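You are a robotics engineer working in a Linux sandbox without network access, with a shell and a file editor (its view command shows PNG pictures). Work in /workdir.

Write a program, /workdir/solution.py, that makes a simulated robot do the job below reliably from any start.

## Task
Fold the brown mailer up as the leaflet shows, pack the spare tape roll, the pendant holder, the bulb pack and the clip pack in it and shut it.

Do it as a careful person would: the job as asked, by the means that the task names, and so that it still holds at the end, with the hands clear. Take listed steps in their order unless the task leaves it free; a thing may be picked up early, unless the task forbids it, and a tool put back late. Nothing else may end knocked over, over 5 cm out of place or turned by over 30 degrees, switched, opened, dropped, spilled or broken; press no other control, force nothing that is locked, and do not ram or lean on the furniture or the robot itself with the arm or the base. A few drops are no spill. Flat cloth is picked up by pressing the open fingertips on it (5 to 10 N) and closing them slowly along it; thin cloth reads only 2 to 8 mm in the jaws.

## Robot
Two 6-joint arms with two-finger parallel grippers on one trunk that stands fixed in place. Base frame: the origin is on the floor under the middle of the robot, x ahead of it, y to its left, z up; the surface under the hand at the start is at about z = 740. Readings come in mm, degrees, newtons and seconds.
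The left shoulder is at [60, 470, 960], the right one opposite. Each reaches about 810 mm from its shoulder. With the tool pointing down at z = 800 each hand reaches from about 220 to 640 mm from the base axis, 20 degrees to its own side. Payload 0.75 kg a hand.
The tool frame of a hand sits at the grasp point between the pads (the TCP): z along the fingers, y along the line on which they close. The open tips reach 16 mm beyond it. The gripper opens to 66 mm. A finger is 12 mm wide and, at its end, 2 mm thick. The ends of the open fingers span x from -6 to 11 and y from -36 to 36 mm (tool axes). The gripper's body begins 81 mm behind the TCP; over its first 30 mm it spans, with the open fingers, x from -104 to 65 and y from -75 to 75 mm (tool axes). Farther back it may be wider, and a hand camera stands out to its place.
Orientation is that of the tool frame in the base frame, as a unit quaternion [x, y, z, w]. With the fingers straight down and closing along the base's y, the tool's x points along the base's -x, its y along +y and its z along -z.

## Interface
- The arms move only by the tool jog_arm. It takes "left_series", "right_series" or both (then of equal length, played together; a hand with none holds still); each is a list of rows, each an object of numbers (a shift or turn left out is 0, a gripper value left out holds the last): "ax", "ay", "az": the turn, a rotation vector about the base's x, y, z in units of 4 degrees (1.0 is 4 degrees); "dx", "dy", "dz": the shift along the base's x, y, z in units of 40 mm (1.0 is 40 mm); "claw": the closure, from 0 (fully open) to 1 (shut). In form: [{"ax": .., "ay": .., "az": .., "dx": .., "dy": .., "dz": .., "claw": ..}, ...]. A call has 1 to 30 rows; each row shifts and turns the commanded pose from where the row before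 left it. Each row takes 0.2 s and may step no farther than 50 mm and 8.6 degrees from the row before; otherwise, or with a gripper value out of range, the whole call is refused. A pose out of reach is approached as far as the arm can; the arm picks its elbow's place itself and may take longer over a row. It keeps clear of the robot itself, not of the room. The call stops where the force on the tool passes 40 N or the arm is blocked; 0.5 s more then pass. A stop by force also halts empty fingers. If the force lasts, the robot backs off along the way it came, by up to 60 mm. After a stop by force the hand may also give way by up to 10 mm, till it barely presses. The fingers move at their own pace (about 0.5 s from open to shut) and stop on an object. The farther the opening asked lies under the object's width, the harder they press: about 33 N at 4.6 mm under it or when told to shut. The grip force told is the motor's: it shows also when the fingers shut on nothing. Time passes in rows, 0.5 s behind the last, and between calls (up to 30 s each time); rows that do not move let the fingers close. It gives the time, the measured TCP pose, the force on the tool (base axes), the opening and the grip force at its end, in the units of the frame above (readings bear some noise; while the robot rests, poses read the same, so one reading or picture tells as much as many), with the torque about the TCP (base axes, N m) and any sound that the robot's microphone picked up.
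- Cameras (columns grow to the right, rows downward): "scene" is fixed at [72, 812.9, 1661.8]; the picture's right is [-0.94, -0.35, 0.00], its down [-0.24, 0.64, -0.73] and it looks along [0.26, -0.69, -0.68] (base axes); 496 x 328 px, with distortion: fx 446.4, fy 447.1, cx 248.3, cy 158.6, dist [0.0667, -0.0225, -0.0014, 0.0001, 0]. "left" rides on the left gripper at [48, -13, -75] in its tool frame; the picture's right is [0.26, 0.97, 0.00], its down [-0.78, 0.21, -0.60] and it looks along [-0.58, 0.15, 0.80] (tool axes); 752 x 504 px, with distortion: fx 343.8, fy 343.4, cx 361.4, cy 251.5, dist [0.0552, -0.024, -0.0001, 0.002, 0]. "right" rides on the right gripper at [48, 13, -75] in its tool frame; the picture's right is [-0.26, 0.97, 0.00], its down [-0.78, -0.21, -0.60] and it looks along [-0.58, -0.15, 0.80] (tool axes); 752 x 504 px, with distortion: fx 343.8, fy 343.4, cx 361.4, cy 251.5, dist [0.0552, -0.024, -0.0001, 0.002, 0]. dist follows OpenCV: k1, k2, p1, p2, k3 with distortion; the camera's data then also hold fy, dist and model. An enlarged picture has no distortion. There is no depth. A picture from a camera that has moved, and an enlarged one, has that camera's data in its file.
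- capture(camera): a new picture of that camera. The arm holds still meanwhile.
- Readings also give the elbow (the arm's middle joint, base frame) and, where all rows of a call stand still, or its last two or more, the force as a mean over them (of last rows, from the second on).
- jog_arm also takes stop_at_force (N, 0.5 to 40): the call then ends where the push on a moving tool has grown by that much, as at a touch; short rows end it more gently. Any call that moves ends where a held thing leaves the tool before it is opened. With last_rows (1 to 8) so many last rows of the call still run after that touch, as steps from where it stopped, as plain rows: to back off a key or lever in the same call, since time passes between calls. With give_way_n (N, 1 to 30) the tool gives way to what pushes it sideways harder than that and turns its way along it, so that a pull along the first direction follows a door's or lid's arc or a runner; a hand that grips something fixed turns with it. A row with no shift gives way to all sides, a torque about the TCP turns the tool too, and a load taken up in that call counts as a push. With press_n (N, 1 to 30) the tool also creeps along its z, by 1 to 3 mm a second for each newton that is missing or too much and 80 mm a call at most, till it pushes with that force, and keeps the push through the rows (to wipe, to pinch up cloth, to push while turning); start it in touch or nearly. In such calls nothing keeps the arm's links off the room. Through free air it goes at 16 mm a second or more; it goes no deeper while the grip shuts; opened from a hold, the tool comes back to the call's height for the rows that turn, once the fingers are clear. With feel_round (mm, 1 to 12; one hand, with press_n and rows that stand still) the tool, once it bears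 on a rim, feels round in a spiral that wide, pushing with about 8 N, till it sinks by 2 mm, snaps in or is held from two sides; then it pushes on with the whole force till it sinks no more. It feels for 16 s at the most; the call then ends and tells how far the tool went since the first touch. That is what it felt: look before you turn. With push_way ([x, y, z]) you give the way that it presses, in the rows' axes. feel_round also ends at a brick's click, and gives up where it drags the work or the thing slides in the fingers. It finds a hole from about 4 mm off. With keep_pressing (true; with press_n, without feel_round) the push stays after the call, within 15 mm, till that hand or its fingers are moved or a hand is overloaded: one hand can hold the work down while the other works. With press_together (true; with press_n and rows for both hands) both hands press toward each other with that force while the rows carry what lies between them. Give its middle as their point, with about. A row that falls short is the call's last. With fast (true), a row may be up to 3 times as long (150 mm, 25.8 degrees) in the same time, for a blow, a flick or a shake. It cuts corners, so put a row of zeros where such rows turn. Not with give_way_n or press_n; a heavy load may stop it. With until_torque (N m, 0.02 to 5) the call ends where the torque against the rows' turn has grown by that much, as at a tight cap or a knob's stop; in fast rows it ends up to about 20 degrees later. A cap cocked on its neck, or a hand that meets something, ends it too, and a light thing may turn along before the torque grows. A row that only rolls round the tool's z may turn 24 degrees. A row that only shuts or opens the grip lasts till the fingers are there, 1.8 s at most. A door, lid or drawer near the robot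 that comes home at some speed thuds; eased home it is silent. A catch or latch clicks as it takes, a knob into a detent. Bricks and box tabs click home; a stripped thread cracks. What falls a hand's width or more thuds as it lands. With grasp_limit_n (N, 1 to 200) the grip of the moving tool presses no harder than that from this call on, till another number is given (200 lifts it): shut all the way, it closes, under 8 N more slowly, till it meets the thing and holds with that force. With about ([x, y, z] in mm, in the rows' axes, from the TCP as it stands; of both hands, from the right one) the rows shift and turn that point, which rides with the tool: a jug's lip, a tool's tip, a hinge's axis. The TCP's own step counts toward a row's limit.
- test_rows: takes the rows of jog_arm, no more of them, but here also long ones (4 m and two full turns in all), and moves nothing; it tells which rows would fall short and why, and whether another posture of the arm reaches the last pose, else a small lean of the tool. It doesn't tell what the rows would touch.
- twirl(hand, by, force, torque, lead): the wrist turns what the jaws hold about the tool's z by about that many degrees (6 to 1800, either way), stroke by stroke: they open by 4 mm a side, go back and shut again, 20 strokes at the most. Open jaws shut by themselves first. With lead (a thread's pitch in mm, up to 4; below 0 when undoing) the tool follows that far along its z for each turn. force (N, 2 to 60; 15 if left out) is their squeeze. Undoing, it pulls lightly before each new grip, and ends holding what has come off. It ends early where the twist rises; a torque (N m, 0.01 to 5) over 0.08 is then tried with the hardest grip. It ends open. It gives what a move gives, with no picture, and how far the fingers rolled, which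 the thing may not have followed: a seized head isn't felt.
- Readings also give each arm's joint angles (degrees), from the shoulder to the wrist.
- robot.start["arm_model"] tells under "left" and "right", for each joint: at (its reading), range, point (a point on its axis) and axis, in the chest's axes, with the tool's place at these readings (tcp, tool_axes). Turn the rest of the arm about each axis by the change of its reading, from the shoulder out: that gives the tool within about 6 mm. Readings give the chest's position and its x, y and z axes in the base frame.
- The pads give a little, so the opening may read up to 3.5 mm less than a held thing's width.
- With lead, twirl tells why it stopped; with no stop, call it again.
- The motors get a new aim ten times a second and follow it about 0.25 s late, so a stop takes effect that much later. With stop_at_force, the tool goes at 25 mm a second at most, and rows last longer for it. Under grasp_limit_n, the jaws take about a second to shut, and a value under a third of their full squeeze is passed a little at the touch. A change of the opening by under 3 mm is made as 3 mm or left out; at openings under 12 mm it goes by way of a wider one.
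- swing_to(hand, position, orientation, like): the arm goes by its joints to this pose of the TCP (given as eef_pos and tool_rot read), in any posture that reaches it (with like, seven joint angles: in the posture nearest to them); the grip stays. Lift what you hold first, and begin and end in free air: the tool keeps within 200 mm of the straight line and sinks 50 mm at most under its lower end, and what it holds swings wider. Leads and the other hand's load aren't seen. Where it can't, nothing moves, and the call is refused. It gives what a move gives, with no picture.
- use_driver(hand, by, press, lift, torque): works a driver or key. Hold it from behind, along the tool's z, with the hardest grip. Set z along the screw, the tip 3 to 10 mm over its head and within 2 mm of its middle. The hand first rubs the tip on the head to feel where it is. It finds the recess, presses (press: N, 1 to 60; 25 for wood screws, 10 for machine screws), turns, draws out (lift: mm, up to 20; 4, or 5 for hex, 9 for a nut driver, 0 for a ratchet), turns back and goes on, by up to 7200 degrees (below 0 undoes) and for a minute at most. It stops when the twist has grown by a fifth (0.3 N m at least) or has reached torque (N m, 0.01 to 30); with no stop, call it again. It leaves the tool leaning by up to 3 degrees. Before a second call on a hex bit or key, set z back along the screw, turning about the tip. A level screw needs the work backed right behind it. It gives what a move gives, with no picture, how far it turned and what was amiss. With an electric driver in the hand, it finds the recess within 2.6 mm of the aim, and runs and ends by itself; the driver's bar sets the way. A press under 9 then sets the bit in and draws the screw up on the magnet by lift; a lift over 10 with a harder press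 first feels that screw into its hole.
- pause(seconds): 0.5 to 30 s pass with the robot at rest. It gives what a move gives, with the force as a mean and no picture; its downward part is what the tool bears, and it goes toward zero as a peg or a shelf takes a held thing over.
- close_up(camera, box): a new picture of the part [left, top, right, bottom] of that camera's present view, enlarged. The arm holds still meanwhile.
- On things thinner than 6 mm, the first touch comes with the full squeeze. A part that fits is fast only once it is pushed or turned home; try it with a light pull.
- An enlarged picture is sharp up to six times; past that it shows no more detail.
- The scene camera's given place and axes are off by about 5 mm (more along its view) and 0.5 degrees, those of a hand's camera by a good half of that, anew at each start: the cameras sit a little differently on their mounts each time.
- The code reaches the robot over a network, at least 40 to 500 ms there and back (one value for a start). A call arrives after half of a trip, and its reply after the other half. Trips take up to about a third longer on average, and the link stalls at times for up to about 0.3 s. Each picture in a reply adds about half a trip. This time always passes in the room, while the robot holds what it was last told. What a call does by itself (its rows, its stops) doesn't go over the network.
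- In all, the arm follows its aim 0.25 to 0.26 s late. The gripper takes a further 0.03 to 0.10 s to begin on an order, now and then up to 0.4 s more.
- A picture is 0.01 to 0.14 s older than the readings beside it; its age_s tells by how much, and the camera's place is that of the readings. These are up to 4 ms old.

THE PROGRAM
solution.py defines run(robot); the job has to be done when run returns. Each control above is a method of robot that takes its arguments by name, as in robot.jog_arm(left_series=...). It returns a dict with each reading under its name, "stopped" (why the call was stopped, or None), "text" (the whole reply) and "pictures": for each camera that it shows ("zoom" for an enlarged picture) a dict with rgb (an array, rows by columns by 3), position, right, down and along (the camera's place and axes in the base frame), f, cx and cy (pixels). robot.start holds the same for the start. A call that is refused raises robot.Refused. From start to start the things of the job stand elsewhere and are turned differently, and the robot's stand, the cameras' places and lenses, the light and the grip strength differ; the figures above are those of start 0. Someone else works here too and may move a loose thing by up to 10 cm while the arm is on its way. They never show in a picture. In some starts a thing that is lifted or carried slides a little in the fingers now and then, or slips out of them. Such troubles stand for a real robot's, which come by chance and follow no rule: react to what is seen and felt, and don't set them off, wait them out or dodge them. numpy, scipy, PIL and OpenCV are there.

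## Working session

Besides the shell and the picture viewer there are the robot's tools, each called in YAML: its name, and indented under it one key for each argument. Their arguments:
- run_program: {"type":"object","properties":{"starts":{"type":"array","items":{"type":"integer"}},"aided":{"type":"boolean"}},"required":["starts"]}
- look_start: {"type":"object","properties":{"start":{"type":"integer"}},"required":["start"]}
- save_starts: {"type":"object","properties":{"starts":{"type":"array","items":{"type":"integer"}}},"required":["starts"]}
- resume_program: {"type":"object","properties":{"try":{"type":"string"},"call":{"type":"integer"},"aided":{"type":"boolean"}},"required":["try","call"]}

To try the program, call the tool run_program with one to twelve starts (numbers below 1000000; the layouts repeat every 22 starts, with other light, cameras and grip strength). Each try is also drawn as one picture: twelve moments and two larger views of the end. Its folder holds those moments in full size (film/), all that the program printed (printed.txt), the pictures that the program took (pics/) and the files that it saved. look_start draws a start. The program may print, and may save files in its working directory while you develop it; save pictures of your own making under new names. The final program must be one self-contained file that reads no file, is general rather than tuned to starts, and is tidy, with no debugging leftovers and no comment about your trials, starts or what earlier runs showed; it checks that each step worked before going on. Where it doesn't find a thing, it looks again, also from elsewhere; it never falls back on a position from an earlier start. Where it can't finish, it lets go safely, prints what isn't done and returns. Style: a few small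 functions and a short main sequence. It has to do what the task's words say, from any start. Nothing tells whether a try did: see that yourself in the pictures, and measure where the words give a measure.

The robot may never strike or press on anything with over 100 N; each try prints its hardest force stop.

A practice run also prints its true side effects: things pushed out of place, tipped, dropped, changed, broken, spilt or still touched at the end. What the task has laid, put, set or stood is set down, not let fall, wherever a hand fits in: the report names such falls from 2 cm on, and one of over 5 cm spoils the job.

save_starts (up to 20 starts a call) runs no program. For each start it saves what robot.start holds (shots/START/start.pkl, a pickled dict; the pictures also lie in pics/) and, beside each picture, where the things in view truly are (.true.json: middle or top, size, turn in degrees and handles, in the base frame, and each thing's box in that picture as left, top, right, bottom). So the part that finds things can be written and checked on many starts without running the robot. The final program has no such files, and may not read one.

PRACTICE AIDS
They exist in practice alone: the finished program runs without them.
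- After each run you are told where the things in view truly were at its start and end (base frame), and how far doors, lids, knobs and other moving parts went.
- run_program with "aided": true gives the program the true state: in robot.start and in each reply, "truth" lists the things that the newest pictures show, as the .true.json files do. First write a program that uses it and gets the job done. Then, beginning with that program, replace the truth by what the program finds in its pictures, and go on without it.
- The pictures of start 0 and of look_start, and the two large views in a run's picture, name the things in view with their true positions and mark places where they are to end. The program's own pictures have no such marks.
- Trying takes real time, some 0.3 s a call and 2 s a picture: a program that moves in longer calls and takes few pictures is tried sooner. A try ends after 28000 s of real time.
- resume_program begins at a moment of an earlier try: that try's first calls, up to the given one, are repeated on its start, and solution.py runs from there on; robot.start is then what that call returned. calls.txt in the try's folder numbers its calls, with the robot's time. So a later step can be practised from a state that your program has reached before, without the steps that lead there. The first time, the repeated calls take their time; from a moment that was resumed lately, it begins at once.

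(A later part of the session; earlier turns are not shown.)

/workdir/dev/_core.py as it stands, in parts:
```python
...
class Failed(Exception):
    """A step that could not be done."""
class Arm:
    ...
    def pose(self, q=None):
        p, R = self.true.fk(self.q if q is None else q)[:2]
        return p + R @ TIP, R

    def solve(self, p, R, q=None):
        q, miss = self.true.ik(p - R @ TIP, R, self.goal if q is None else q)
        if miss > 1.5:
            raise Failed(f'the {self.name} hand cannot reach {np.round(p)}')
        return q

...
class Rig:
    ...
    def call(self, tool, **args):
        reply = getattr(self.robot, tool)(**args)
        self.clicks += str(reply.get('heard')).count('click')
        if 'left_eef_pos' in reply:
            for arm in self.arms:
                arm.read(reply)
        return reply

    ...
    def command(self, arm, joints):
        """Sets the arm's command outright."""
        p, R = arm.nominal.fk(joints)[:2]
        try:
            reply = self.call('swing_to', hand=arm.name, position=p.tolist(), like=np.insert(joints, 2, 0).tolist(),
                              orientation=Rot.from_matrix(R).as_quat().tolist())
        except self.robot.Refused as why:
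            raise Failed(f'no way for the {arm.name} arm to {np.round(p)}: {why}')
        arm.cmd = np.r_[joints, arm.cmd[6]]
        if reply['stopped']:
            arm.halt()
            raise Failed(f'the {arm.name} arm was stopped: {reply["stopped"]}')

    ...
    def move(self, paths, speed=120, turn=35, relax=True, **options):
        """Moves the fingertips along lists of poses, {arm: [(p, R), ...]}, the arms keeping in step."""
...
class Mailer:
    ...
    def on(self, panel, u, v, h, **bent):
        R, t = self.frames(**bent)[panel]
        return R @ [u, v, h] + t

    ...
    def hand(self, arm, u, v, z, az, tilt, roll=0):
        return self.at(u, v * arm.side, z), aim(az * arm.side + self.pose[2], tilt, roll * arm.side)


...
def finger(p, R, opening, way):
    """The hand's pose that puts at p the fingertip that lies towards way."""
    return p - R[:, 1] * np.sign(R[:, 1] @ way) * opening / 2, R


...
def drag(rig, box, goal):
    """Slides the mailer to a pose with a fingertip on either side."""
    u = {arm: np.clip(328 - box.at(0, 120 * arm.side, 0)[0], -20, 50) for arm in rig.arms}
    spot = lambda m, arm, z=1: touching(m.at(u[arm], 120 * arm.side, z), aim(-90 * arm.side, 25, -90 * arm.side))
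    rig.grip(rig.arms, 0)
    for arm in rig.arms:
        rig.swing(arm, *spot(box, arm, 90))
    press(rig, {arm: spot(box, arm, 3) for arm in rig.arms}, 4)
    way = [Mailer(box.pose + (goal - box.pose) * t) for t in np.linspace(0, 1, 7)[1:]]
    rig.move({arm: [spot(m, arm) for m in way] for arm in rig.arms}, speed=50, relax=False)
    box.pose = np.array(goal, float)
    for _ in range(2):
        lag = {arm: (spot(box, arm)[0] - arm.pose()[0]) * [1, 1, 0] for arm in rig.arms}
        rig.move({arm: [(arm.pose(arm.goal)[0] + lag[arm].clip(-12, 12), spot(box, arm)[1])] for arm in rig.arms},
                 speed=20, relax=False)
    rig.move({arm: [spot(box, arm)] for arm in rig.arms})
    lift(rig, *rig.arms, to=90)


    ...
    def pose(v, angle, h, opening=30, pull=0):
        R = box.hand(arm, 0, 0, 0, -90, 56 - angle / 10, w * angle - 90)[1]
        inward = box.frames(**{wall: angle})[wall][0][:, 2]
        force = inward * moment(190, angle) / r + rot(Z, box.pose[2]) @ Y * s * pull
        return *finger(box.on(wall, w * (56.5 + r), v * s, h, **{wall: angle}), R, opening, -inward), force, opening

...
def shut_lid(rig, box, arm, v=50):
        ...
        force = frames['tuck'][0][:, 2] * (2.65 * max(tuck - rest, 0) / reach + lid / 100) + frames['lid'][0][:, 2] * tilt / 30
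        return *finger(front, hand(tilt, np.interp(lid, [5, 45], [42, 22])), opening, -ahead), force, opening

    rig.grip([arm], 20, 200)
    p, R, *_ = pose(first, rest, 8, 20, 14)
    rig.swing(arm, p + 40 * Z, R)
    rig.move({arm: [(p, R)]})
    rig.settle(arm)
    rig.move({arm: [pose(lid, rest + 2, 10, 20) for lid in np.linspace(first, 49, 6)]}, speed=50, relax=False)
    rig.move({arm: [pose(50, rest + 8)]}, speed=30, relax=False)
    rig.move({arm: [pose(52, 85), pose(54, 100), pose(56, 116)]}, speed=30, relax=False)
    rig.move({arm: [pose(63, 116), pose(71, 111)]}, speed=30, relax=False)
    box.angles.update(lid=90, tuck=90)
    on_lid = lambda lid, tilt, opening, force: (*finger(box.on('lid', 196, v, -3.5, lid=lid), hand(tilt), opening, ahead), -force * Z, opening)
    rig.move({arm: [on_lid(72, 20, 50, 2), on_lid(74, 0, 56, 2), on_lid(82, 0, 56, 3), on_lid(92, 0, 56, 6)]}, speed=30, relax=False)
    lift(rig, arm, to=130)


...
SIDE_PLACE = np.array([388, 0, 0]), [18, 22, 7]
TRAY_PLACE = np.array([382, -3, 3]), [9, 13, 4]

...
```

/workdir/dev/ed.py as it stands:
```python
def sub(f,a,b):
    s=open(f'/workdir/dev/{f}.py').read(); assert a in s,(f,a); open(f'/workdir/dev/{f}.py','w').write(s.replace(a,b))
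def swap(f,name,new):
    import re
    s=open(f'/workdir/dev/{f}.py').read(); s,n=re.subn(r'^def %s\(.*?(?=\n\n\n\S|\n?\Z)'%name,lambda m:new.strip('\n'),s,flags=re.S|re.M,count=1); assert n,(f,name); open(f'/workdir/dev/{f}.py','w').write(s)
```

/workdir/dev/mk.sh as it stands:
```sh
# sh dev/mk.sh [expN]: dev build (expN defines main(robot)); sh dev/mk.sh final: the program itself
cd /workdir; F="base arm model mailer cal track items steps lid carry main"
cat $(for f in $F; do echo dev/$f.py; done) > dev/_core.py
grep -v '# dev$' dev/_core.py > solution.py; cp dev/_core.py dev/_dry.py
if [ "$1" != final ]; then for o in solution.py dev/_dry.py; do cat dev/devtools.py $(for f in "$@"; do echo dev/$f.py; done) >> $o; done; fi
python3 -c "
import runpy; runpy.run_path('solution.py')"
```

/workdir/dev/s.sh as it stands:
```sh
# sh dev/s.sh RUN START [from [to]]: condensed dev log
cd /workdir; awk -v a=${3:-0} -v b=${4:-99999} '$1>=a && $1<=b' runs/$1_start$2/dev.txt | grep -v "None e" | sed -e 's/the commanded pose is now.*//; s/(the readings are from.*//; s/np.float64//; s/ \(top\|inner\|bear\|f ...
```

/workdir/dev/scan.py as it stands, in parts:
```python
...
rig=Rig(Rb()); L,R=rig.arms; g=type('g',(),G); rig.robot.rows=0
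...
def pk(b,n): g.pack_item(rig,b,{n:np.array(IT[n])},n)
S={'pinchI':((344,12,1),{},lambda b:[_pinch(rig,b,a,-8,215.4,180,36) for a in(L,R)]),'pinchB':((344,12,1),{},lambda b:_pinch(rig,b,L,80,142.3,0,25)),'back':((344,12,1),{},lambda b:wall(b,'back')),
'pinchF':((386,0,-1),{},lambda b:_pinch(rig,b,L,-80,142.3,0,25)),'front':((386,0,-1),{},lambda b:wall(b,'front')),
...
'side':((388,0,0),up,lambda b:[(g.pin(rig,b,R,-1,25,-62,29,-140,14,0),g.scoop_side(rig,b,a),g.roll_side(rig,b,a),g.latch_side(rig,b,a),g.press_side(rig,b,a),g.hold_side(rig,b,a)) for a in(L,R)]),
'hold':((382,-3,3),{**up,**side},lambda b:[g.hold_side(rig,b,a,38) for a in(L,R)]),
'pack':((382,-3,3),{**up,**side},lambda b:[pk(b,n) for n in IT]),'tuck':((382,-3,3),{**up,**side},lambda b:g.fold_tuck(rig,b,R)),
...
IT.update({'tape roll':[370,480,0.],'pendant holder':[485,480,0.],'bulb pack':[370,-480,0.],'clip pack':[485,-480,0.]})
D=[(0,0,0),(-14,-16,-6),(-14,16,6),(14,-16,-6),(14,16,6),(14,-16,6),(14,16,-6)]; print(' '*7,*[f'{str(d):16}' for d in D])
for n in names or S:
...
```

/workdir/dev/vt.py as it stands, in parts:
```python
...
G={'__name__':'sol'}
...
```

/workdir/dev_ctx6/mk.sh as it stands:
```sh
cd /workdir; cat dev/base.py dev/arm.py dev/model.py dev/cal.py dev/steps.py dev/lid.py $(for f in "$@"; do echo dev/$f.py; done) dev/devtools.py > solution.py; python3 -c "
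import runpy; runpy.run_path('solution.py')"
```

```bash
cd /workdir
python3 - <<'E'
import sys; sys.path.insert(0,'dev')
from ed import *
sub('steps','np.clip(328 - box.at','np.clip(305 - box.at')
sub('main','TRAY_PLACE = np.array([382, -3, 3]), [9, 13, 4]','TRAY_PLACE = np.array([379, -2, 2]), [8, 12, 3.5]')
sub('arm','''        try:
            reply = self.call('swing_to', hand=arm.name, position=p.tolist(), like=np.insert(joints, 2, 0).tolist(),
                              orientation=Rot.from_matrix(R).as_quat().tolist())
        except self.robot.Refused as why:
            raise Failed(f'no way for the {arm.name} arm to {np.round(p)}: {why}')
''','''        for _ in range(3):
            try:
                reply = self.call('swing_to', hand=arm.name, position=p.tolist(), like=np.insert(joints, 2, 0).tolist(),
                                  orientation=Rot.from_matrix(R).as_quat().tolist())
            except self.robot.Refused as why:
                raise Failed(f'no way for the {arm.name} arm to {np.round(p)}: {why}')
            if 'left the tool' not in (reply['stopped'] or ''):
                break
''')
sub('arm','''    def solve(self, p, R, q=None):''','''    def lag(self):
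        """How far the fingertips are from where they should be."""
        return np.linalg.norm(self.pose()[0] - self.pose(self.goal)[0])

    def solve(self, p, R, q=None):''')
sub('lid','''    rig.move({arm: [pose(lid, rest + 2, 10, 20) for lid in np.linspace(first, 49, 6)]}, speed=50, relax=False)
    rig.move({arm: [pose(50, rest + 8)]}, speed=30, relax=False)
    rig.move({arm: [pose(52, 85), pose(54, 100), pose(56, 116)]}, speed=30, relax=False)
    rig.move({arm: [pose(63, 116), pose(71, 111)]}, speed=30, relax=False)
    box.angles.update(lid=90, tuck=90)
    on_lid = lambda lid, tilt, opening, force: (*finger(box.on('lid', 196, v, -3.5, lid=lid), hand(tilt), opening, ahead), -force * Z, opening)
    rig.move({arm: [on_lid(72, 20, 50, 2), on_lid(74, 0, 56, 2), on_lid(82, 0, 56, 3), on_lid(92, 0, 56, 6)]}, speed=30, relax=False)
''','''    rig.move({arm: [pose(lid, rest + 2, 10, 20) for lid in np.linspace(first, 49, 6)]}, speed=50, relax=False)
    on_lid = lambda lid, tilt, opening, force: (*finger(box.on('lid', 196, v, -3.5, lid=lid), hand(tilt), opening, ahead), -force * Z, opening)
    for poses in ([pose(50, rest + 8)], [pose(52, 85), pose(54, 100), pose(56, 116)], [pose(63, 116), pose(71, 111)],
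                  [on_lid(72, 20, 50, 2), on_lid(74, 0, 56, 2)], [on_lid(82, 0, 56, 3)], [on_lid(92, 0, 56, 6)]):
        rig.move({arm: poses}, speed=30, relax=False)
        if arm.lag() > 25:
            raise Failed('the lid is caught')
    box.angles.update(lid=90, tuck=90)
''')
sub('scan',"(382,-3,3)","(379,-2,2)")
sub('scan',"D=[(0,0,0),(-14,-16,-6),(-14,16,6),(14,-16,-6),(14,16,6),(14,-16,6),(14,16,-6)]","D=[(0,0,0),(-8,-12,-4),(-8,12,4),(8,-12,-4),(8,12,4),(8,-12,4),(8,12,-4),(-8,-12,4),(-8,12,-4)]")
sub('scan',"S={'pinchI'","S={'drag':((350,-50,0),{},lambda b:[g.drag(rig,G['Mailer'](b.pose+d),np.array([344,12,1.])) for d in([-25,-80,-32],[-25,80,22],[30,-80,22],[30,80,-32],[-25,80,-32],[-25,-80,22])]),'pinchI'")
E
sh dev/mk.sh; python3 dev/scan.py drag pinchB back pack shut hold tuck; grep -n "def tpose" -A0 dev/devtools.py; python3 dev/lg.py 063 13 0 1200 r lid tuck wingL wingR 2>&1 | tail -3
```

```text
        (0, 0, 0)        (-8, -12, -4)    (-8, 12, 4)      (8, -12, -4)     (8, 12, 4)       (8, -12, 4)      (8, 12, -4)      (-8, -12, 4)     (-8, 12, -4)    
drag    p48 j1:22 w510   p37 j1:20 w522   p50 j1:25 w489   p47 j1:18 w532   p52 j1:23 w499   p52 j1:20 w517   p47 j1:21 w514   p50 j1:22 w508   p37 j1:23 w504  
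pinchB  p99 j1:11 w566   p99 j1:8 w576    p99 j1:15 w546   p99 j1:5 w586    p99 j1:13 w557   p99 j1:8 w575    p99 j1:10 w568   p99 j1:11 w565   p99 j1:13 w558  
back    p36 j1:11 w548   p29 j1:8 w565    p29 j5:11 w517   p43 j1:4 w579    p33 j5:13 w531   p33 j1:13 w542   p43 j1:7 w567    p29 j5:14 w528   p29 j1:10 w553  
pack    p24 j1:10 w579   p30 j1:10 w567   p12 j1:9 w582    p46 j1:8 w575    p18 j1:6 w590    p18 j1:4 w585    p46 j1:4 w596    p12 j1:6 w578    p30 j1:7 w588   
shut    p18 j1:27 w568   p13 j1:30 w547   p13 j1:24 w578   p28 j1:28 w558   p25 j1:21 w589   p25 j1:26 w573   p28 j1:24 w574   p13 j1:29 w562   p13 j1:26 w563  
hold    p31 j1:34 w427   p25 j1:34 w429   p23 j1:35 w420   p37 j1:33 w436   p32 j1:34 w428   p32 j1:31 w448   p37 j1:33 w438   p23 j1:32 w442   p25 j1:34 w432  
tuck    p72 j3:15 w456   p48 j3:9 w428    p82 j3:20 w472   p63 j3:11 w441   p98 j3:22 w486   p98 j1:24 w474   p63 j3:8 w453    p82 j3:23 w460   p48 j3:6 w440   
27:def tpose(T):
    ck=sorted(glob.glob(run+'/ck_*.pkl'),key=os.path.getmtime)[-1]; A=pickle.load(open(ck,'rb'))[4][h=='right']; ch=Chain.__new__(Chain); ch.__dict__.update(A['true'])
       ~~~~~~~~~~~~~~~~~~~~~~~~~~~~~~~~~~~~~~~~~~~~~~~~~~~~~~~^^^^
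IndexError: list index out of range
```

```bash
cd /workdir && sh dev/mk.sh && python3 dev/fake.py | head -2
```

```text
The mailer is folded, packed and shut.
dry ok, rows 1551
```

run_program:
  starts: [1,2,3,4,5,8,9,10]
  aided: true

```text
start 1: the program ran to its end; ended at 205 s after 164 calls; force stops 0; side effects: none; picture: runs/065_start1/film.png
truly, at the start (base frame, mm): brown mailer middle [351.0, 22.0, 741.0], turned -91.0 degrees; spare tape roll middle [274.0, 319.0, 748.0], turned 29.0 degrees; brown mailer inside top [355.0, 22.0, 743.0], turned -91.0 degrees; pendant holder middle [469.0, 210.0, 756.0], turned -87.0 degrees; bulb pack middle [334.0, -284.0, 755.0], turned -98.0 degrees; clip pack middle [497.0, -294.0, 751.0], turned -97.0 degrees; brown mailer left wall top middle [354.0, 177.0, 741.0], turned to 0.0 degrees (shut 90.0, open 0.0); brown mailer left outer wall middle [354.0, 145.0, 741.0], turned to -0.0 degrees (shut 90.0, open 0.0); brown mailer left inner wall middle [355.0, 209.0, 741.0], turned to 0.0 degrees (shut 90.0, open 0.0); brown mailer left back ear middle [438.0, 135.0, 741.0], turned to 0.0 degrees (shut 90.0, open 0.0); brown mailer left front ear middle [269.0, 139.0, 741.0], turned to -0.0 degrees (shut 90.0, open 0.0); brown mailer left lid wing middle [524.0, 122.0, 741.0], turned to 0.0 degrees (shut 90.0, open 0.0); brown mailer back wall middle [437.0, 20.0, 741.0], turned to -0.0 degrees (shut 90.0, open 0.0); brown mailer front wall middle [266.0, 24.0, 741.0], turned to 0.0 degrees (shut 90.0, open 0.0); brown mailer right inner wall middle [347.0, -164.0, 741.0], turned to 0.0 degrees (shut 90.0, open 0.0); brown mailer right wall top middle [347.0, -133.0, 741.0], turned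 to 0.0 degrees (shut 90.0, open 0.0)
truly, at the end (base frame, mm): brown mailer middle [351.0, 22.0, 741.0], turned -91.0 degrees; spare tape roll middle [376.0, 476.0, 748.0], turned 29.0 degrees; brown mailer inside top [355.0, 22.0, 743.0], turned -91.0 degrees; pendant holder middle [491.0, 476.0, 756.0], turned -87.0 degrees; bulb pack middle [334.0, -284.0, 755.0], turned -98.0 degrees; clip pack middle [497.0, -294.0, 751.0], turned -97.0 degrees; brown mailer left inner wall middle [355.0, 209.0, 741.0], turned to 0.0 degrees (shut 90.0, open 0.0); brown mailer left wall top middle [354.0, 177.0, 741.0], turned to 0.0 degrees (shut 90.0, open 0.0); brown mailer right inner wall middle [347.0, -164.0, 741.0], turned to 0.0 degrees (shut 90.0, open 0.0); brown mailer left outer wall middle [354.0, 145.0, 741.0], turned to -0.0 degrees (shut 90.0, open 0.0); brown mailer left front ear middle [269.0, 139.0, 741.0], turned to -0.0 degrees (shut 90.0, open 0.0); brown mailer right wall top middle [347.0, -133.0, 741.0], turned to 0.0 degrees (shut 90.0, open 0.0); brown mailer left back ear middle [438.0, 135.0, 741.0], turned to 0.0 degrees (shut 90.0, open 0.0); brown mailer right outer wall middle [348.0, -100.0, 741.0], turned to -0.0 degrees (shut 90.0, open 0.0); brown mailer right back ear middle [433.0, -95.0, 741.0], turned to 0.0 degrees (shut 90.0, open 0.0); brown mailer left lid wing middle [524.0, 122.0, 741.0], turned to 0.0 degrees (shut 90.0, open 0.0)
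truly, parts that move: brown mailer left wall top turns from 90 (shut) to 0 (open) degrees: 0 at the start, 0 to 0 on the way, 0 at the end; brown mailer left outer wall turns from 90 (shut) to 0 (open) degrees: -0 at the start, -0 to -0 on the way, -0 at the end; brown mailer left inner wall turns from 90 (shut) to 0 (open) degrees: 0 at the start, 0 to 0 on the way, 0 at the end; brown mailer left back ear turns from 90 (shut) to 0 (open) degrees: 0 at the start, 0 to 0 on the way, 0 at the end; brown mailer left front ear turns from 90 (shut) to 0 (open) degrees: -0 at the start, -0 to -0 on the way, -0 at the end; brown mailer left lid wing turns from 90 (shut) to 0 (open) degrees: 0 at the start, 0 to 0 on the way, 0 at the end; brown mailer back wall turns from 90 (shut) to 0 (open) degrees: -0 at the start, -0 to -0 on the way, -0 at the end; brown mailer front wall turns from 90 (shut) to 0 (open) degrees: 0 at the start, 0 to 0 on the way, 0 at the end
158 Not done: moving the clip pack.

start 2: the program ran to its end; ended at 1621 s after 1065 calls; force stops 0; side effects: none; picture: runs/065_start2/film.png
truly, at the start (base frame, mm): brown mailer middle [385.0, -14.0, 741.0], turned -120.0 degrees; spare tape roll middle [342.0, 218.0, 748.0], turned 58.0 degrees; brown mailer inside top [389.0, -16.0, 743.0], turned -120.0 degrees; pendant holder middle [467.0, 252.0, 756.0], turned -96.0 degrees; bulb pack middle [346.0, -307.0, 755.0], turned -50.0 degrees; clip pack middle [467.0, -321.0, 751.0], turned -92.0 degrees; brown mailer right back ear middle [400.0, -155.0, 741.0], turned to 0.0 degrees (shut 90.0, open 0.0); brown mailer right wall top middle [308.0, -148.0, 741.0], turned to 0.0 degrees (shut 90.0, open 0.0); brown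 mailer right outer wall middle [324.0, -120.0, 741.0], turned to -0.0 degrees (shut 90.0, open 0.0); brown mailer right inner wall middle [292.0, -175.0, 741.0], turned to 0.0 degrees (shut 90.0, open 0.0); brown mailer right lid wing middle [481.0, -189.0, 741.0], turned to 0.0 degrees (shut 90.0, open 0.0); brown mailer back wall middle [460.0, -57.0, 741.0], turned to -0.0 degrees (shut 90.0, open 0.0); brown mailer left front ear middle [370.0, 128.0, 741.0], turned to -0.0 degrees (shut 90.0, open 0.0); brown mailer right front ear middle [255.0, -71.0, 741.0], turned to -0.0 degrees (shut 90.0, open 0.0); brown mailer front wall middle [312.0, 29.0, 741.0], turned to 0.0 degrees (shut 90.0, open 0.0); brown mailer lid middle [532.0, -99.0, 741.0], turned to -0.0 degrees (shut 90.0, open 0.0)
truly, at the end (base frame, mm): brown mailer right wall top middle [385.0, -94.0, 799.0], turned to 92.5 degrees (shut 90.0, open 0.0); brown mailer left wall top middle [371.0, 86.0, 800.0], turned to 83.8 degrees (shut 90.0, open 0.0); brown mailer right outer wall middle [386.0, -97.0, 771.0], turned to 89.5 degrees (shut 90.0, open 0.0); brown mailer right inner wall middle [385.0, -90.0, 771.0], turned to 86.8 degrees (shut 90.0, open 0.0); brown mailer left outer wall middle [371.0, 89.0, 771.0], turned to 89.5 degrees (shut 90.0, open 0.0); brown mailer left inner wall middle [372.0, 82.0, 772.0], turned to 95.4 degrees (shut 90.0, open 0.0); brown mailer left lid wing middle [373.0, 75.0, 776.0], turned to 96.4 degrees (shut 90.0, open 0.0)
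truly, parts that move: brown mailer right back ear turns from 90 (shut) to 0 (open) degrees: 0 at the start, -45.1 to 162 on the way, 89.5 at the end; brown mailer right wall top turns from 90 (shut) to 0 (open) degrees: 0 at the start, -4.1 to 98.3 on the way, 92.5 at the end; brown mailer right outer wall turns from 90 (shut) to 0 (open) degrees: -0 at the start, -3.6 to 90.4 on the way, 89.5 at the end; brown mailer right inner wall turns from 90 (shut) to 0 (open) degrees: 0 at the start, -0.1 to 105 on the way, 86.8 at the end; brown mailer right lid wing turns from 90 (shut) to 0 (open) degrees: 0 at the start, -0.1 to 172 on the way, 95.8 at the end; brown mailer back wall turns from 90 (shut) to 0 (open) degrees: -0 at the start, -0 to 162.7 on the way, 91.3 at the end; brown mailer left front ear turns from 90 (shut) to 0 (open) degrees: -0 at the start, -75.3 to 168.1 on the way, 89.5 at the end; brown mailer right front ear turns from 90 (shut) to 0 (open) degrees: -0 at the start, -60.8 to 172 on the way, 89.5 at the end
1065 The mailer is folded, packed and shut.

start 3: the program ran to its end; ended at 1642 s after 1032 calls; force stops 0; side effects: none; picture: runs/065_start3/film.png
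truly, at the start (base frame, mm): brown mailer middle [339.0, -46.0, 741.0], turned -110.0 degrees; spare tape roll middle [300.0, 248.0, 748.0], turned 7.0 degrees; brown mailer inside top [343.0, -47.0, 743.0], turned -110.0 degrees; pendant holder middle [429.0, 298.0, 756.0], turned -126.0 degrees; bulb pack middle [290.0, -326.0, 755.0], turned -65.0 degrees; clip pack middle [435.0, -323.0, 751.0], turned -53.0 degrees; brown mailer right back ear middle [379.0, -182.0, 741.0], turned to 0.0 degrees (shut 90.0, open 0.0); brown mailer right lid wing middle [464.0, -201.0, 741.0], turned to 0.0 degrees (shut 90.0, open 0.0); brown mailer right outer wall middle [297.0, -161.0, 741.0], turned to -0.0 degrees (shut 90.0, open 0.0); brown mailer left outer wall middle [380.0, 69.0, 741.0], turned to -0.0 degrees (shut 90.0, open 0.0); brown mailer right wall top middle [287.0, -192.0, 741.0], turned to 0.0 degrees (shut 90.0, open 0.0); brown mailer left front ear middle [299.0, 91.0, 741.0], turned to -0.0 degrees (shut 90.0, open 0.0); brown mailer left wall top middle [391.0, 100.0, 741.0], turned to 0.0 degrees (shut 90.0, open 0.0); brown mailer back wall middle [420.0, -75.0, 741.0], turned to -0.0 degrees (shut 90.0, open 0.0); brown mailer right inner wall middle [276.0, -221.0, 741.0], turned to 0.0 degrees (shut 90.0, open 0.0); brown mailer left inner wall middle [402.0, 130.0, 741.0], turned to 0.0 degrees (shut 90.0, open 0.0)
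truly, at the end (base frame, mm): brown mailer middle [381.0, 0.0, 741.0], turned -90.0 degrees; brown mailer left wall top middle [381.0, 90.0, 800.0], turned to 87.5 degrees (shut 90.0, open 0.0); brown mailer right wall top middle [381.0, -90.0, 799.0], turned to 92.1 degrees (shut 90.0, open 0.0); brown mailer left outer wall middle [381.0, 94.0, 771.0], turned to 89.5 degrees (shut 90.0, open 0.0); brown mailer right outer wall middle [381.0, -93.0, 771.0], turned to 89.5 degrees (shut 90.0, open 0.0); brown mailer left inner wall middle [381.0, 86.0, 771.0], turned to 91.8 degrees (shut 90.0, open 0.0); brown mailer left lid wing middle [380.0, 80.0, 780.0], turned to 96.1 degrees (shut 90.0, open 0.0); brown mailer right inner wall middle [381.0, -86.0, 771.0], turned to 87.2 degrees (shut 90.0, open 0.0)
truly, parts that move: brown mailer right back ear turns from 90 (shut) to 0 (open) degrees: 0 at the start, -45.1 to 157.5 on the way, 89.5 at the end; brown mailer right lid wing turns from 90 (shut) to 0 (open) degrees: 0 at the start, 0 to 172 on the way, 96 at the end; brown mailer right outer wall turns from 90 (shut) to 0 (open) degrees: -0 at the start, -2.8 to 90.4 on the way, 89.5 at the end; brown mailer left outer wall turns from 90 (shut) to 0 (open) degrees: -0 at the start, -1.8 to 90.5 on the way, 89.5 at the end; brown mailer right wall top turns from 90 (shut) to 0 (open) degrees: 0 at the start, -4.4 to 98.6 on the way, 92.1 at the end; brown mailer left front ear turns from 90 (shut) to 0 (open) degrees: -0 at the start, -75.4 to 169.2 on the way, 89.5 at the end; brown mailer left wall top turns from 90 (shut) to 0 (open) degrees: 0 at the start, 0 to 98.6 on the way, 87.5 at the end; brown mailer back wall turns from 90 (shut) to 0 (open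) degrees: -0 at the start, -0 to 162.6 on the way, 90.9 at the end
1026 Not done: shutting the lid.

start 4: the program ran to its end; ended at 1449 s after 958 calls; force stops 0; side effects: spares left dust is still touched; spares left roll is still touched; picture: runs/065_start4/film.png
truly, at the start (base frame, mm): brown mailer middle [377.0, -142.0, 741.0], turned -85.0 degrees; spare tape roll middle [355.0, 234.0, 748.0], turned 52.0 degrees; brown mailer inside top [381.0, -141.0, 743.0], turned -85.0 degrees; pendant holder middle [450.0, 220.0, 756.0], turned -118.0 degrees; bulb pack middle [259.0, -378.0, 755.0], turned -94.0 degrees; clip pack middle [486.0, -414.0, 751.0], turned -62.0 degrees; brown mailer left inner wall middle [362.0, 45.0, 741.0], turned to 0.0 degrees (shut 90.0, open 0.0); brown mailer left wall top middle [364.0, 13.0, 741.0], turned to 0.0 degrees (shut 90.0, open 0.0); brown mailer left outer wall middle [367.0, -19.0, 741.0], turned to -0.0 degrees (shut 90.0, open 0.0); brown mailer left front ear middle [284.0, -34.0, 741.0], turned to -0.0 degrees (shut 90.0, open 0.0); brown mailer left back ear middle [451.0, -20.0, 741.0], turned to 0.0 degrees (shut 90.0, open 0.0); brown mailer right inner wall middle [392.0, -328.0, 741.0], turned to 0.0 degrees (shut 90.0, open 0.0); brown mailer left lid wing middle [538.0, -25.0, 741.0], turned to 0.0 degrees (shut 90.0, open 0.0); brown mailer front wall middle [292.0, -148.0, 741.0], turned to 0.0 degrees (shut 90.0, open 0.0); brown mailer right wall top middle [389.0, -296.0, 741.0], turned to 0.0 degrees (shut 90.0, open 0.0); brown mailer back wall middle [462.0, -135.0, 741.0], turned to -0.0 degrees (shut 90.0, open 0.0)
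truly, at the end (base frame, mm): brown mailer middle [339.0, 498.0, 898.0], turned -87.0 degrees; spare tape roll middle [344.0, 453.0, 848.0], turned -54.0 degrees; pendant holder middle [340.0, 461.0, 837.0], turned -146.0 degrees; bulb pack middle [299.0, 480.0, 895.0], turned -87.0 degrees; clip pack middle [303.0, 470.0, 843.0], turned 93.0 degrees; brown mailer left lid wing middle [357.0, 416.0, 995.0], turned to 114.5 degrees (shut 90.0, open 0.0); brown mailer left wall top middle [338.0, 464.0, 1000.0], turned to 79.8 degrees (shut 90.0, open 0.0); brown mailer left inner wall middle [338.0, 490.0, 989.0], turned to 99.4 degrees (shut 90.0, open 0.0); brown mailer left outer wall middle [338.0, 494.0, 996.0], turned to 89.6 degrees (shut 90.0, open 0.0); brown mailer left front ear middle [306.0, 494.0, 992.0], turned to 89.5 degrees (shut 90.0, open 0.0); brown mailer lid middle [376.0, 392.0, 926.0], turned to 19.0 degrees (shut 90.0, open 0.0); brown mailer tuck flap middle [333.0, 344.0, 938.0], turned to 74.3 degrees (shut 90.0, open 0.0); brown mailer front wall middle [282.0, 470.0, 905.0], turned to 89.6 degrees (shut 90.0, open 0.0); brown mailer back wall middle [395.0, 470.0, 906.0], turned to 90.6 degrees (shut 90.0, open 0.0); brown mailer right lid wing middle [357.0, 378.0, 847.0], turned to 95.2 degrees (shut 90.0, open 0.0); brown mailer right wall top middle [340.0, 419.0, 825.0], turned to 92.5 degrees (shut 90.0, open 0.0)
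truly, parts that move: brown mailer left inner wall turns from 90 (shut) to 0 (open) degrees: 0 at the start, 0 to 104.4 on the way, 99.4 at the end; brown mailer left wall top turns from 90 (shut) to 0 (open) degrees: 0 at the start, 0 to 97.8 on the way, 79.8 at the end; brown mailer left outer wall turns from 90 (shut) to 0 (open) degrees: -0 at the start, -0.3 to 90.5 on the way, 89.6 at the end; brown mailer left front ear turns from 90 (shut) to 0 (open) degrees: -0 at the start, -77.2 to 168.9 on the way, 89.5 at the end; brown mailer left back ear turns from 90 (shut) to 0 (open) degrees: 0 at the start, -78.8 to 157.4 on the way, 89.5 at the end; brown mailer right inner wall turns from 90 (shut) to 0 (open) degrees: 0 at the start, -0.1 to 106.7 on the way, 86.7 at the end; brown mailer left lid wing turns from 90 (shut) to 0 (open) degrees: 0 at the start, 0 to 172 on the way, 114.5 at the end; brown mailer front wall turns from 90 (shut) to 0 (open) degrees: 0 at the start, 0 to 162.2 on the way, 89.6 at the end
952 Not done: the mailer cannot be made out.

start 5: the program ran to its end; ended at 1586 s after 1040 calls; force stops 0; side effects: none; picture: runs/065_start5/film.png
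truly, at the start (base frame, mm): brown mailer middle [331.0, -2.0, 741.0], turned -116.0 degrees; spare tape roll middle [445.0, 275.0, 748.0], turned 79.0 degrees; brown mailer inside top [335.0, -4.0, 743.0], turned -116.0 degrees; pendant holder middle [525.0, 221.0, 756.0], turned -121.0 degrees; bulb pack middle [325.0, -324.0, 755.0], turned -93.0 degrees; clip pack middle [391.0, -355.0, 751.0], turned -75.0 degrees; brown mailer left front ear middle [305.0, 138.0, 741.0], turned to -0.0 degrees (shut 90.0, open 0.0); brown mailer left outer wall middle [384.0, 108.0, 741.0], turned to -0.0 degrees (shut 90.0, open 0.0); brown mailer left wall top middle [398.0, 137.0, 741.0], turned to 0.0 degrees (shut 90.0, open 0.0); brown mailer left inner wall middle [412.0, 166.0, 741.0], turned to 0.0 degrees (shut 90.0, open 0.0); brown mailer front wall middle [254.0, 35.0, 741.0], turned to 0.0 degrees (shut 90.0, open 0.0); brown mailer left back ear middle [457.0, 64.0, 741.0], turned to 0.0 degrees (shut 90.0, open 0.0); brown mailer right back ear middle [357.0, -142.0, 741.0], turned to 0.0 degrees (shut 90.0, open 0.0); brown mailer right lid wing middle [440.0, -169.0, 741.0], turned to 0.0 degrees (shut 90.0, open 0.0); brown mailer right inner wall middle [250.0, -171.0, 741.0], turned to 0.0 degrees (shut 90.0, open 0.0); brown mailer back wall middle [408.0, -40.0, 741.0], turned to -0.0 degrees (shut 90.0, open 0.0)
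truly, at the end (base frame, mm): brown mailer right wall top middle [380.0, -90.0, 799.0], turned to 92.6 degrees (shut 90.0, open 0.0); brown mailer left wall top middle [370.0, 90.0, 800.0], turned to 81.1 degrees (shut 90.0, open 0.0); brown mailer right outer wall middle [380.0, -93.0, 771.0], turned to 89.5 degrees (shut 90.0, open 0.0); brown mailer left outer wall middle [370.0, 94.0, 771.0], turned to 89.6 degrees (shut 90.0, open 0.0); brown mailer right inner wall middle [380.0, -86.0, 771.0], turned to 86.7 degrees (shut 90.0, open 0.0); brown mailer left inner wall middle [371.0, 86.0, 772.0], turned to 98.1 degrees (shut 90.0, open 0.0); brown mailer left lid wing middle [371.0, 80.0, 776.0], turned to 95.5 degrees (shut 90.0, open 0.0)
truly, parts that move: brown mailer left front ear turns from 90 (shut) to 0 (open) degrees: -0 at the start, -75.9 to 168.7 on the way, 89.5 at the end; brown mailer left outer wall turns from 90 (shut) to 0 (open) degrees: -0 at the start, -1.8 to 90.4 on the way, 89.6 at the end; brown mailer left wall top turns from 90 (shut) to 0 (open) degrees: 0 at the start, 0 to 98.8 on the way, 81.1 at the end; brown mailer left inner wall turns from 90 (shut) to 0 (open) degrees: 0 at the start, 0 to 109.5 on the way, 98.1 at the end; brown mailer front wall turns from 90 (shut) to 0 (open) degrees: 0 at the start, 0 to 161.9 on the way, 89.3 at the end; brown mailer left back ear turns from 90 (shut) to 0 (open) degrees: 0 at the start, -78.8 to 164.8 on the way, 89.5 at the end; brown mailer right back ear turns from 90 (shut) to 0 (open) degrees: 0 at the start, -57.3 to 160.4 on the way, 89.5 at the end; brown mailer right lid wing turns from 90 (shut) to 0 (open) degrees: 0 at the start, 0 to 172 on the way, 95.7 at the end
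1040 The mailer is folded, packed and shut.

start 8: the program ran to its end; ended at 1737 s after 1085 calls; force stops 0; side effects: none; picture: runs/065_start8/film.png
truly, at the start (base frame, mm): brown mailer middle [358.0, -41.0, 741.0], turned -124.0 degrees; spare tape roll middle [303.0, 340.0, 748.0], turned 47.0 degrees; brown mailer inside top [361.0, -43.0, 743.0], turned -124.0 degrees; pendant holder middle [512.0, 288.0, 756.0], turned -108.0 degrees; bulb pack middle [329.0, -311.0, 755.0], turned -111.0 degrees; clip pack middle [406.0, -312.0, 751.0], turned -90.0 degrees; brown mailer left front ear middle [352.0, 101.0, 741.0], turned to -0.0 degrees (shut 90.0, open 0.0); brown mailer left inner wall middle [462.0, 114.0, 741.0], turned to 0.0 degrees (shut 90.0, open 0.0); brown mailer left wall top middle [444.0, 88.0, 741.0], turned to 0.0 degrees (shut 90.0, open 0.0); brown mailer right outer wall middle [290.0, -143.0, 741.0], turned to -0.0 degrees (shut 90.0, open 0.0); brown mailer right wall top middle [272.0, -170.0, 741.0], turned to 0.0 degrees (shut 90.0, open 0.0); brown mailer left outer wall middle [426.0, 61.0, 741.0], turned to -0.0 degrees (shut 90.0, open 0.0); brown mailer right back ear middle [364.0, -183.0, 741.0], turned to 0.0 degrees (shut 90.0, open 0.0); brown mailer right inner wall middle [255.0, -196.0, 741.0], turned to 0.0 degrees (shut 90.0, open 0.0); brown mailer right front ear middle [224.0, -90.0, 741.0], turned to -0.0 degrees (shut 90.0, open 0.0); brown mailer back wall middle [429.0, -89.0, 741.0], turned to -0.0 degrees (shut 90.0, open 0.0)
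truly, at the end (base frame, mm): brown mailer right wall top middle [383.0, -91.0, 799.0], turned to 92.4 degrees (shut 90.0, open 0.0); brown mailer left wall top middle [375.0, 89.0, 800.0], turned to 82.9 degrees (shut 90.0, open 0.0); brown mailer right outer wall middle [384.0, -94.0, 771.0], turned to 89.5 degrees (shut 90.0, open 0.0); brown mailer left outer wall middle [374.0, 92.0, 771.0], turned to 89.6 degrees (shut 90.0, open 0.0); brown mailer right inner wall middle [383.0, -87.0, 771.0], turned to 86.9 degrees (shut 90.0, open 0.0); brown mailer left inner wall middle [375.0, 85.0, 772.0], turned to 96.3 degrees (shut 90.0, open 0.0); brown mailer left lid wing middle [375.0, 79.0, 776.0], turned to 96.1 degrees (shut 90.0, open 0.0)
truly, parts that move: brown mailer left front ear turns from 90 (shut) to 0 (open) degrees: -0 at the start, -75.8 to 169.4 on the way, 89.5 at the end; brown mailer left inner wall turns from 90 (shut) to 0 (open) degrees: 0 at the start, 0 to 109.9 on the way, 96.3 at the end; brown mailer left wall top turns from 90 (shut) to 0 (open) degrees: 0 at the start, 0 to 95.6 on the way, 82.9 at the end; brown mailer right outer wall turns from 90 (shut) to 0 (open) degrees: -0 at the start, -2 to 90.5 on the way, 89.5 at the end; brown mailer right wall top turns from 90 (shut) to 0 (open) degrees: 0 at the start, -4.5 to 98.3 on the way, 92.4 at the end; brown mailer left outer wall turns from 90 (shut) to 0 (open) degrees: -0 at the start, -0.1 to 90.4 on the way, 89.6 at the end; brown mailer right back ear turns from 90 (shut) to 0 (open) degrees: 0 at the start, -45.1 to 160.8 on the way, 89.5 at the end; brown mailer right inner wall turns from 90 (shut) to 0 (open) degrees: 0 at the start, 0 to 109.3 on the way, 86.9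 at the end
1085 The mailer is folded, packed and shut.

start 9: the program ran to its end; ended at 1734 s after 918 calls; force stops 0; side effects: none; picture: runs/065_start9/film.png
truly, at the start (base frame, mm): brown mailer middle [353.0, -7.0, 741.0], turned -67.0 degrees; spare tape roll middle [281.0, 275.0, 748.0], turned 51.0 degrees; brown mailer inside top [357.0, -5.0, 743.0], turned -67.0 degrees; pendant holder middle [553.0, 310.0, 756.0], turned -114.0 degrees; bulb pack middle [392.0, -300.0, 755.0], turned -95.0 degrees; clip pack middle [468.0, -333.0, 751.0], turned -51.0 degrees; brown mailer right inner wall middle [426.0, -179.0, 741.0], turned to 0.0 degrees (shut 90.0, open 0.0); brown mailer right wall top middle [413.0, -149.0, 741.0], turned to 0.0 degrees (shut 90.0, open 0.0); brown mailer right front ear middle [320.0, -145.0, 741.0], turned to -0.0 degrees (shut 90.0, open 0.0); brown mailer right outer wall middle [401.0, -120.0, 741.0], turned to -0.0 degrees (shut 90.0, open 0.0); brown mailer left outer wall middle [305.0, 106.0, 741.0], turned to -0.0 degrees (shut 90.0, open 0.0); brown mailer left wall top middle [293.0, 136.0, 741.0], turned to 0.0 degrees (shut 90.0, open 0.0); brown mailer left back ear middle [386.0, 132.0, 741.0], turned to 0.0 degrees (shut 90.0, open 0.0); brown mailer left inner wall middle [280.0, 165.0, 741.0], turned to 0.0 degrees (shut 90.0, open 0.0); brown mailer left front ear middle [231.0, 66.0, 741.0], turned to -0.0 degrees (shut 90.0, open 0.0); brown mailer right back ear middle [475.0, -80.0, 741.0], turned to 0.0 degrees (shut 90.0, open 0.0)
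truly, at the end (base frame, mm): 
truly, parts that move: brown mailer right inner wall turns from 90 (shut) to 0 (open) degrees: 0 at the start, 0 to 109.4 on the way, 88.9 at the end; brown mailer right wall top turns from 90 (shut) to 0 (open) degrees: 0 at the start, -4 to 99.1 on the way, 90.4 at the end; brown mailer right front ear turns from 90 (shut) to 0 (open) degrees: -0 at the start, -45.8 to 172 on the way, 89.5 at the end; brown mailer right outer wall turns from 90 (shut) to 0 (open) degrees: -0 at the start, -2.5 to 90.5 on the way, 89.5 at the end; brown mailer left outer wall turns from 90 (shut) to 0 (open) degrees: -0 at the start, -0.4 to 90.4 on the way, 89.6 at the end; brown mailer left wall top turns from 90 (shut) to 0 (open) degrees: 0 at the start, 0 to 99.1 on the way, 80.5 at the end; brown mailer left back ear turns from 90 (shut) to 0 (open) degrees: 0 at the start, -78.8 to 166.6 on the way, 89.5 at the end; brown mailer left inner wall turns from 90 (shut) to 0 (open) degrees: 0 at the start, 0 to 100.1 on the way, 98.7 at the end
912 Not done: the mailer cannot be made out.

start 10: the program ran to its end; ended at 1847 s after 1079 calls; force stops 0; side effects: none; picture: runs/065_start10/film.png
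truly, at the start (base frame, mm): brown mailer middle [369.0, -35.0, 741.0], turned -116.0 degrees; spare tape roll middle [446.0, 261.0, 748.0], turned 64.0 degrees; brown mailer inside top [373.0, -37.0, 743.0], turned -116.0 degrees; pendant holder middle [536.0, 221.0, 756.0], turned -60.0 degrees; bulb pack middle [261.0, -312.0, 755.0], turned -85.0 degrees; clip pack middle [404.0, -287.0, 751.0], turned -84.0 degrees; brown mailer left front ear middle [343.0, 105.0, 741.0], turned to -0.0 degrees (shut 90.0, open 0.0); brown mailer right outer wall middle [316.0, -146.0, 741.0], turned to -0.0 degrees (shut 90.0, open 0.0); brown mailer left outer wall middle [422.0, 75.0, 741.0], turned to -0.0 degrees (shut 90.0, open 0.0); brown mailer left wall top middle [436.0, 104.0, 741.0], turned to 0.0 degrees (shut 90.0, open 0.0); brown mailer right wall top middle [302.0, -175.0, 741.0], turned to 0.0 degrees (shut 90.0, open 0.0); brown mailer left inner wall middle [450.0, 133.0, 741.0], turned to 0.0 degrees (shut 90.0, open 0.0); brown mailer right inner wall middle [288.0, -203.0, 741.0], turned to 0.0 degrees (shut 90.0, open 0.0); brown mailer right back ear middle [395.0, -175.0, 741.0], turned to 0.0 degrees (shut 90.0, open 0.0); brown mailer front wall middle [292.0, 2.0, 741.0], turned to 0.0 degrees (shut 90.0, open 0.0); brown mailer right front ear middle [243.0, -102.0, 741.0], turned to -0.0 degrees (shut 90.0, open 0.0)
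truly, at the end (base frame, mm): brown mailer middle [382.0, -8.0, 741.0], turned -87.0 degrees; brown mailer right wall top middle [387.0, -99.0, 799.0], turned to 92.5 degrees (shut 90.0, open 0.0); brown mailer left wall top middle [376.0, 82.0, 800.0], turned to 81.4 degrees (shut 90.0, open 0.0); brown mailer right outer wall middle [387.0, -102.0, 771.0], turned to 89.5 degrees (shut 90.0, open 0.0); brown mailer left outer wall middle [376.0, 85.0, 771.0], turned to 89.6 degrees (shut 90.0, open 0.0); brown mailer left lid wing middle [374.0, 71.0, 785.0], turned to 96.4 degrees (shut 90.0, open 0.0); brown mailer left inner wall middle [376.0, 78.0, 772.0], turned to 97.8 degrees (shut 90.0, open 0.0)
truly, parts that move: brown mailer left front ear turns from 90 (shut) to 0 (open) degrees: -0 at the start, -75.7 to 167.2 on the way, 89.5 at the end; brown mailer right outer wall turns from 90 (shut) to 0 (open) degrees: -0 at the start, -3.8 to 90.5 on the way, 89.5 at the end; brown mailer left outer wall turns from 90 (shut) to 0 (open) degrees: -0 at the start, -0.5 to 90.5 on the way, 89.6 at the end; brown mailer left wall top turns from 90 (shut) to 0 (open) degrees: 0 at the start, 0 to 98.2 on the way, 81.4 at the end; brown mailer right wall top turns from 90 (shut) to 0 (open) degrees: 0 at the start, -3.8 to 99 on the way, 92.5 at the end; brown mailer left inner wall turns from 90 (shut) to 0 (open) degrees: 0 at the start, 0 to 106.4 on the way, 97.8 at the end; brown mailer right inner wall turns from 90 (shut) to 0 (open) degrees: 0 at the start, 0 to 107.7 on the way, 86.8 at the end; brown mailer right back ear turns from 90 (shut) to 0 (open) degrees: 0 at the start, -45.2 to 162.6 on the way, 89.5 at the end
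1073 Not done: shutting the lid.
```

```bash
cd /workdir && for s in 1 3 4; do echo "== $s"; sh dev/s.sh 065 $s | grep -v " item " | grep -v "^[0-9]* cal " | awk '{print substr($0,1,130)}' | tail -22; done
```

```text
== 1
45 find_mailer 2 406 [346 24 -1] e [-4.9 2.4 0.1]
85 the clip pack is not where it was
105 the clip pack is not where it was
124 the clip pack is not where it was
143 the clip pack is not where it was
158 Not done: moving the clip pack.
== 3
553 square_walls 2 768 [386 5 1] e [-3.8 2.6 0.7] front=91 back=92 innerR=3(10)
578 fold 1 297 [386 4 1] e [-3.6 2.4 0.9] front=85(88) back=87 outerL=32? topL=2 innerL=9
596 !heard ['latch_side:996', 'move:273'] click, click
619 fold_side 2 823 [386 1 2] e [-3.6 2.7 0.7] front=87 back=88 outerL=90 topL=95 innerL=86 innerR=3(11)
641 fold 1 439 [387 0 1] e [-4.5 4.1 0.6] outerR=31? topR=3 innerR=12
659 !heard ['latch_side:996', 'move:273'] click, click
682 fold_side 2 860 [386 -2 1] e [-3.7 2.9 0.6] front=89 back=89 outerR=89 topR=95
712 pack 2 856 [386 -1 1] e [-3.9 3.2 0.8]
739 pack 2 887 [386 -2 1] e [-3.6 2.9 0.6]
766 pack 2 872 [385 -2 1] e [-4. 2.8 0.7]
793 pack 2 872 [386 -2 1] e [-3.9 2.8 0.6]
822 crease 2 942 [387 -2 2] e [-3.4 3. 0.6] lid=3 tuck=56
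846 centre 2 913 [380 -5 2] e [-3.6 2.2 0.6]
873 crease 2 998 [381 -7 3] e [-3.5 2.6 0.7] lid=1 wingR=97
896 crease 2 1030 [382 -7 2] e [-3.7 3.2 0.8] lid=1 wingL=99
911 shutting the lid: the lid is caught
927 shut 2 837 [380 -2 1] e [-4. 2.9 0.6] lid=24 tuck=73
944 shutting the lid: the lid is caught
960 shut 2 878 [378 3 1] e [-3.5 2.6 0.7] lid=22 tuck=78
993 shut 2 724 [378 3 1] e [-3.6 3.2 0.9] lid=82 tuck=91(96)
1026 shut 2 727 [377 3 1] e [-3.9 2.7 0.8] lid=84(87) tuck=90(92)
1026 Not done: shutting the lid.
== 4
471 centre 2 802 [387 0 -1] e [-2.7 -0.3 0.3]
524 fold_ears 2 843 [394 9 6] e [-2.7 -0.4 -0.1] front=79 back=85 bearR=81 fearR=90
553 square_walls 2 831 [393 8 6] e [-2.8 -0.4 0.1] front=91 back=92 fearL=84
580 fold 1 290 [394 7 6] e [-2.1 -0.5 -0.2] front=86(90) back=86 outerL=32? topL=1 innerL=10
592 !heard ['latch_side:996', 'move:273'] click, click
615 fold_side 2 855 [392 6 7] e [-1.9 -0.5 -0. ] front=87 back=88 outerL=89 topL=93
643 fold 1 449 [391 3 7] e [-2.9 -0.3 0.1] outerR=34? topR=3 innerR=6
660 !heard ['latch_side:996', 'move:273'] click, click
685 fold_side 2 922 [391 4 6] e [-2.7 -0.5 0. ] front=89 back=89 outerR=90
709 centre 2 819 [380 -5 2] e [-2. -0.8 0.2]
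738 pack 2 851 [380 -5 2] e [-2. -0.8 0.1]
766 pack 2 855 [380 -5 2] e [-2.7 -0.5 0.2]
795 pack 2 844 [380 -5 2] e [-2.2 -0.7 0.2]
822 pack 2 844 [379 -5 2] e [-2.8 -0.9 0.3]
850 crease 2 930 [381 -8 3] e [-2.3 -0.4 0.1] lid=3 tuck=57
875 crease 2 993 [382 -11 3] e [-2.8 -0.9 -0.1] lid=1 wingR=99(96)
900 crease 2 1012 [383 -9 3] e [-2.1 -0. 0.1] lid=1 wingL=98
918 shutting the lid: the lid is caught
934 shut 2 58 [379 147 15] e [ 43.6 -335.7 12.8] lid=-7(18) tuck=25(74) wingL=98(114)
943 shut 2 137 [381 160 19] e [ 44.6 -322.7 16.7] lid=-18(19) tuck=21(74) wingL=97(114)
952 shut 2 194 [396 427 72] e [ 59. -55.7 70.2] lid=-9(19) tuck=30(74) wingL=97(114)
952 Not done: the mailer cannot be made out.
```

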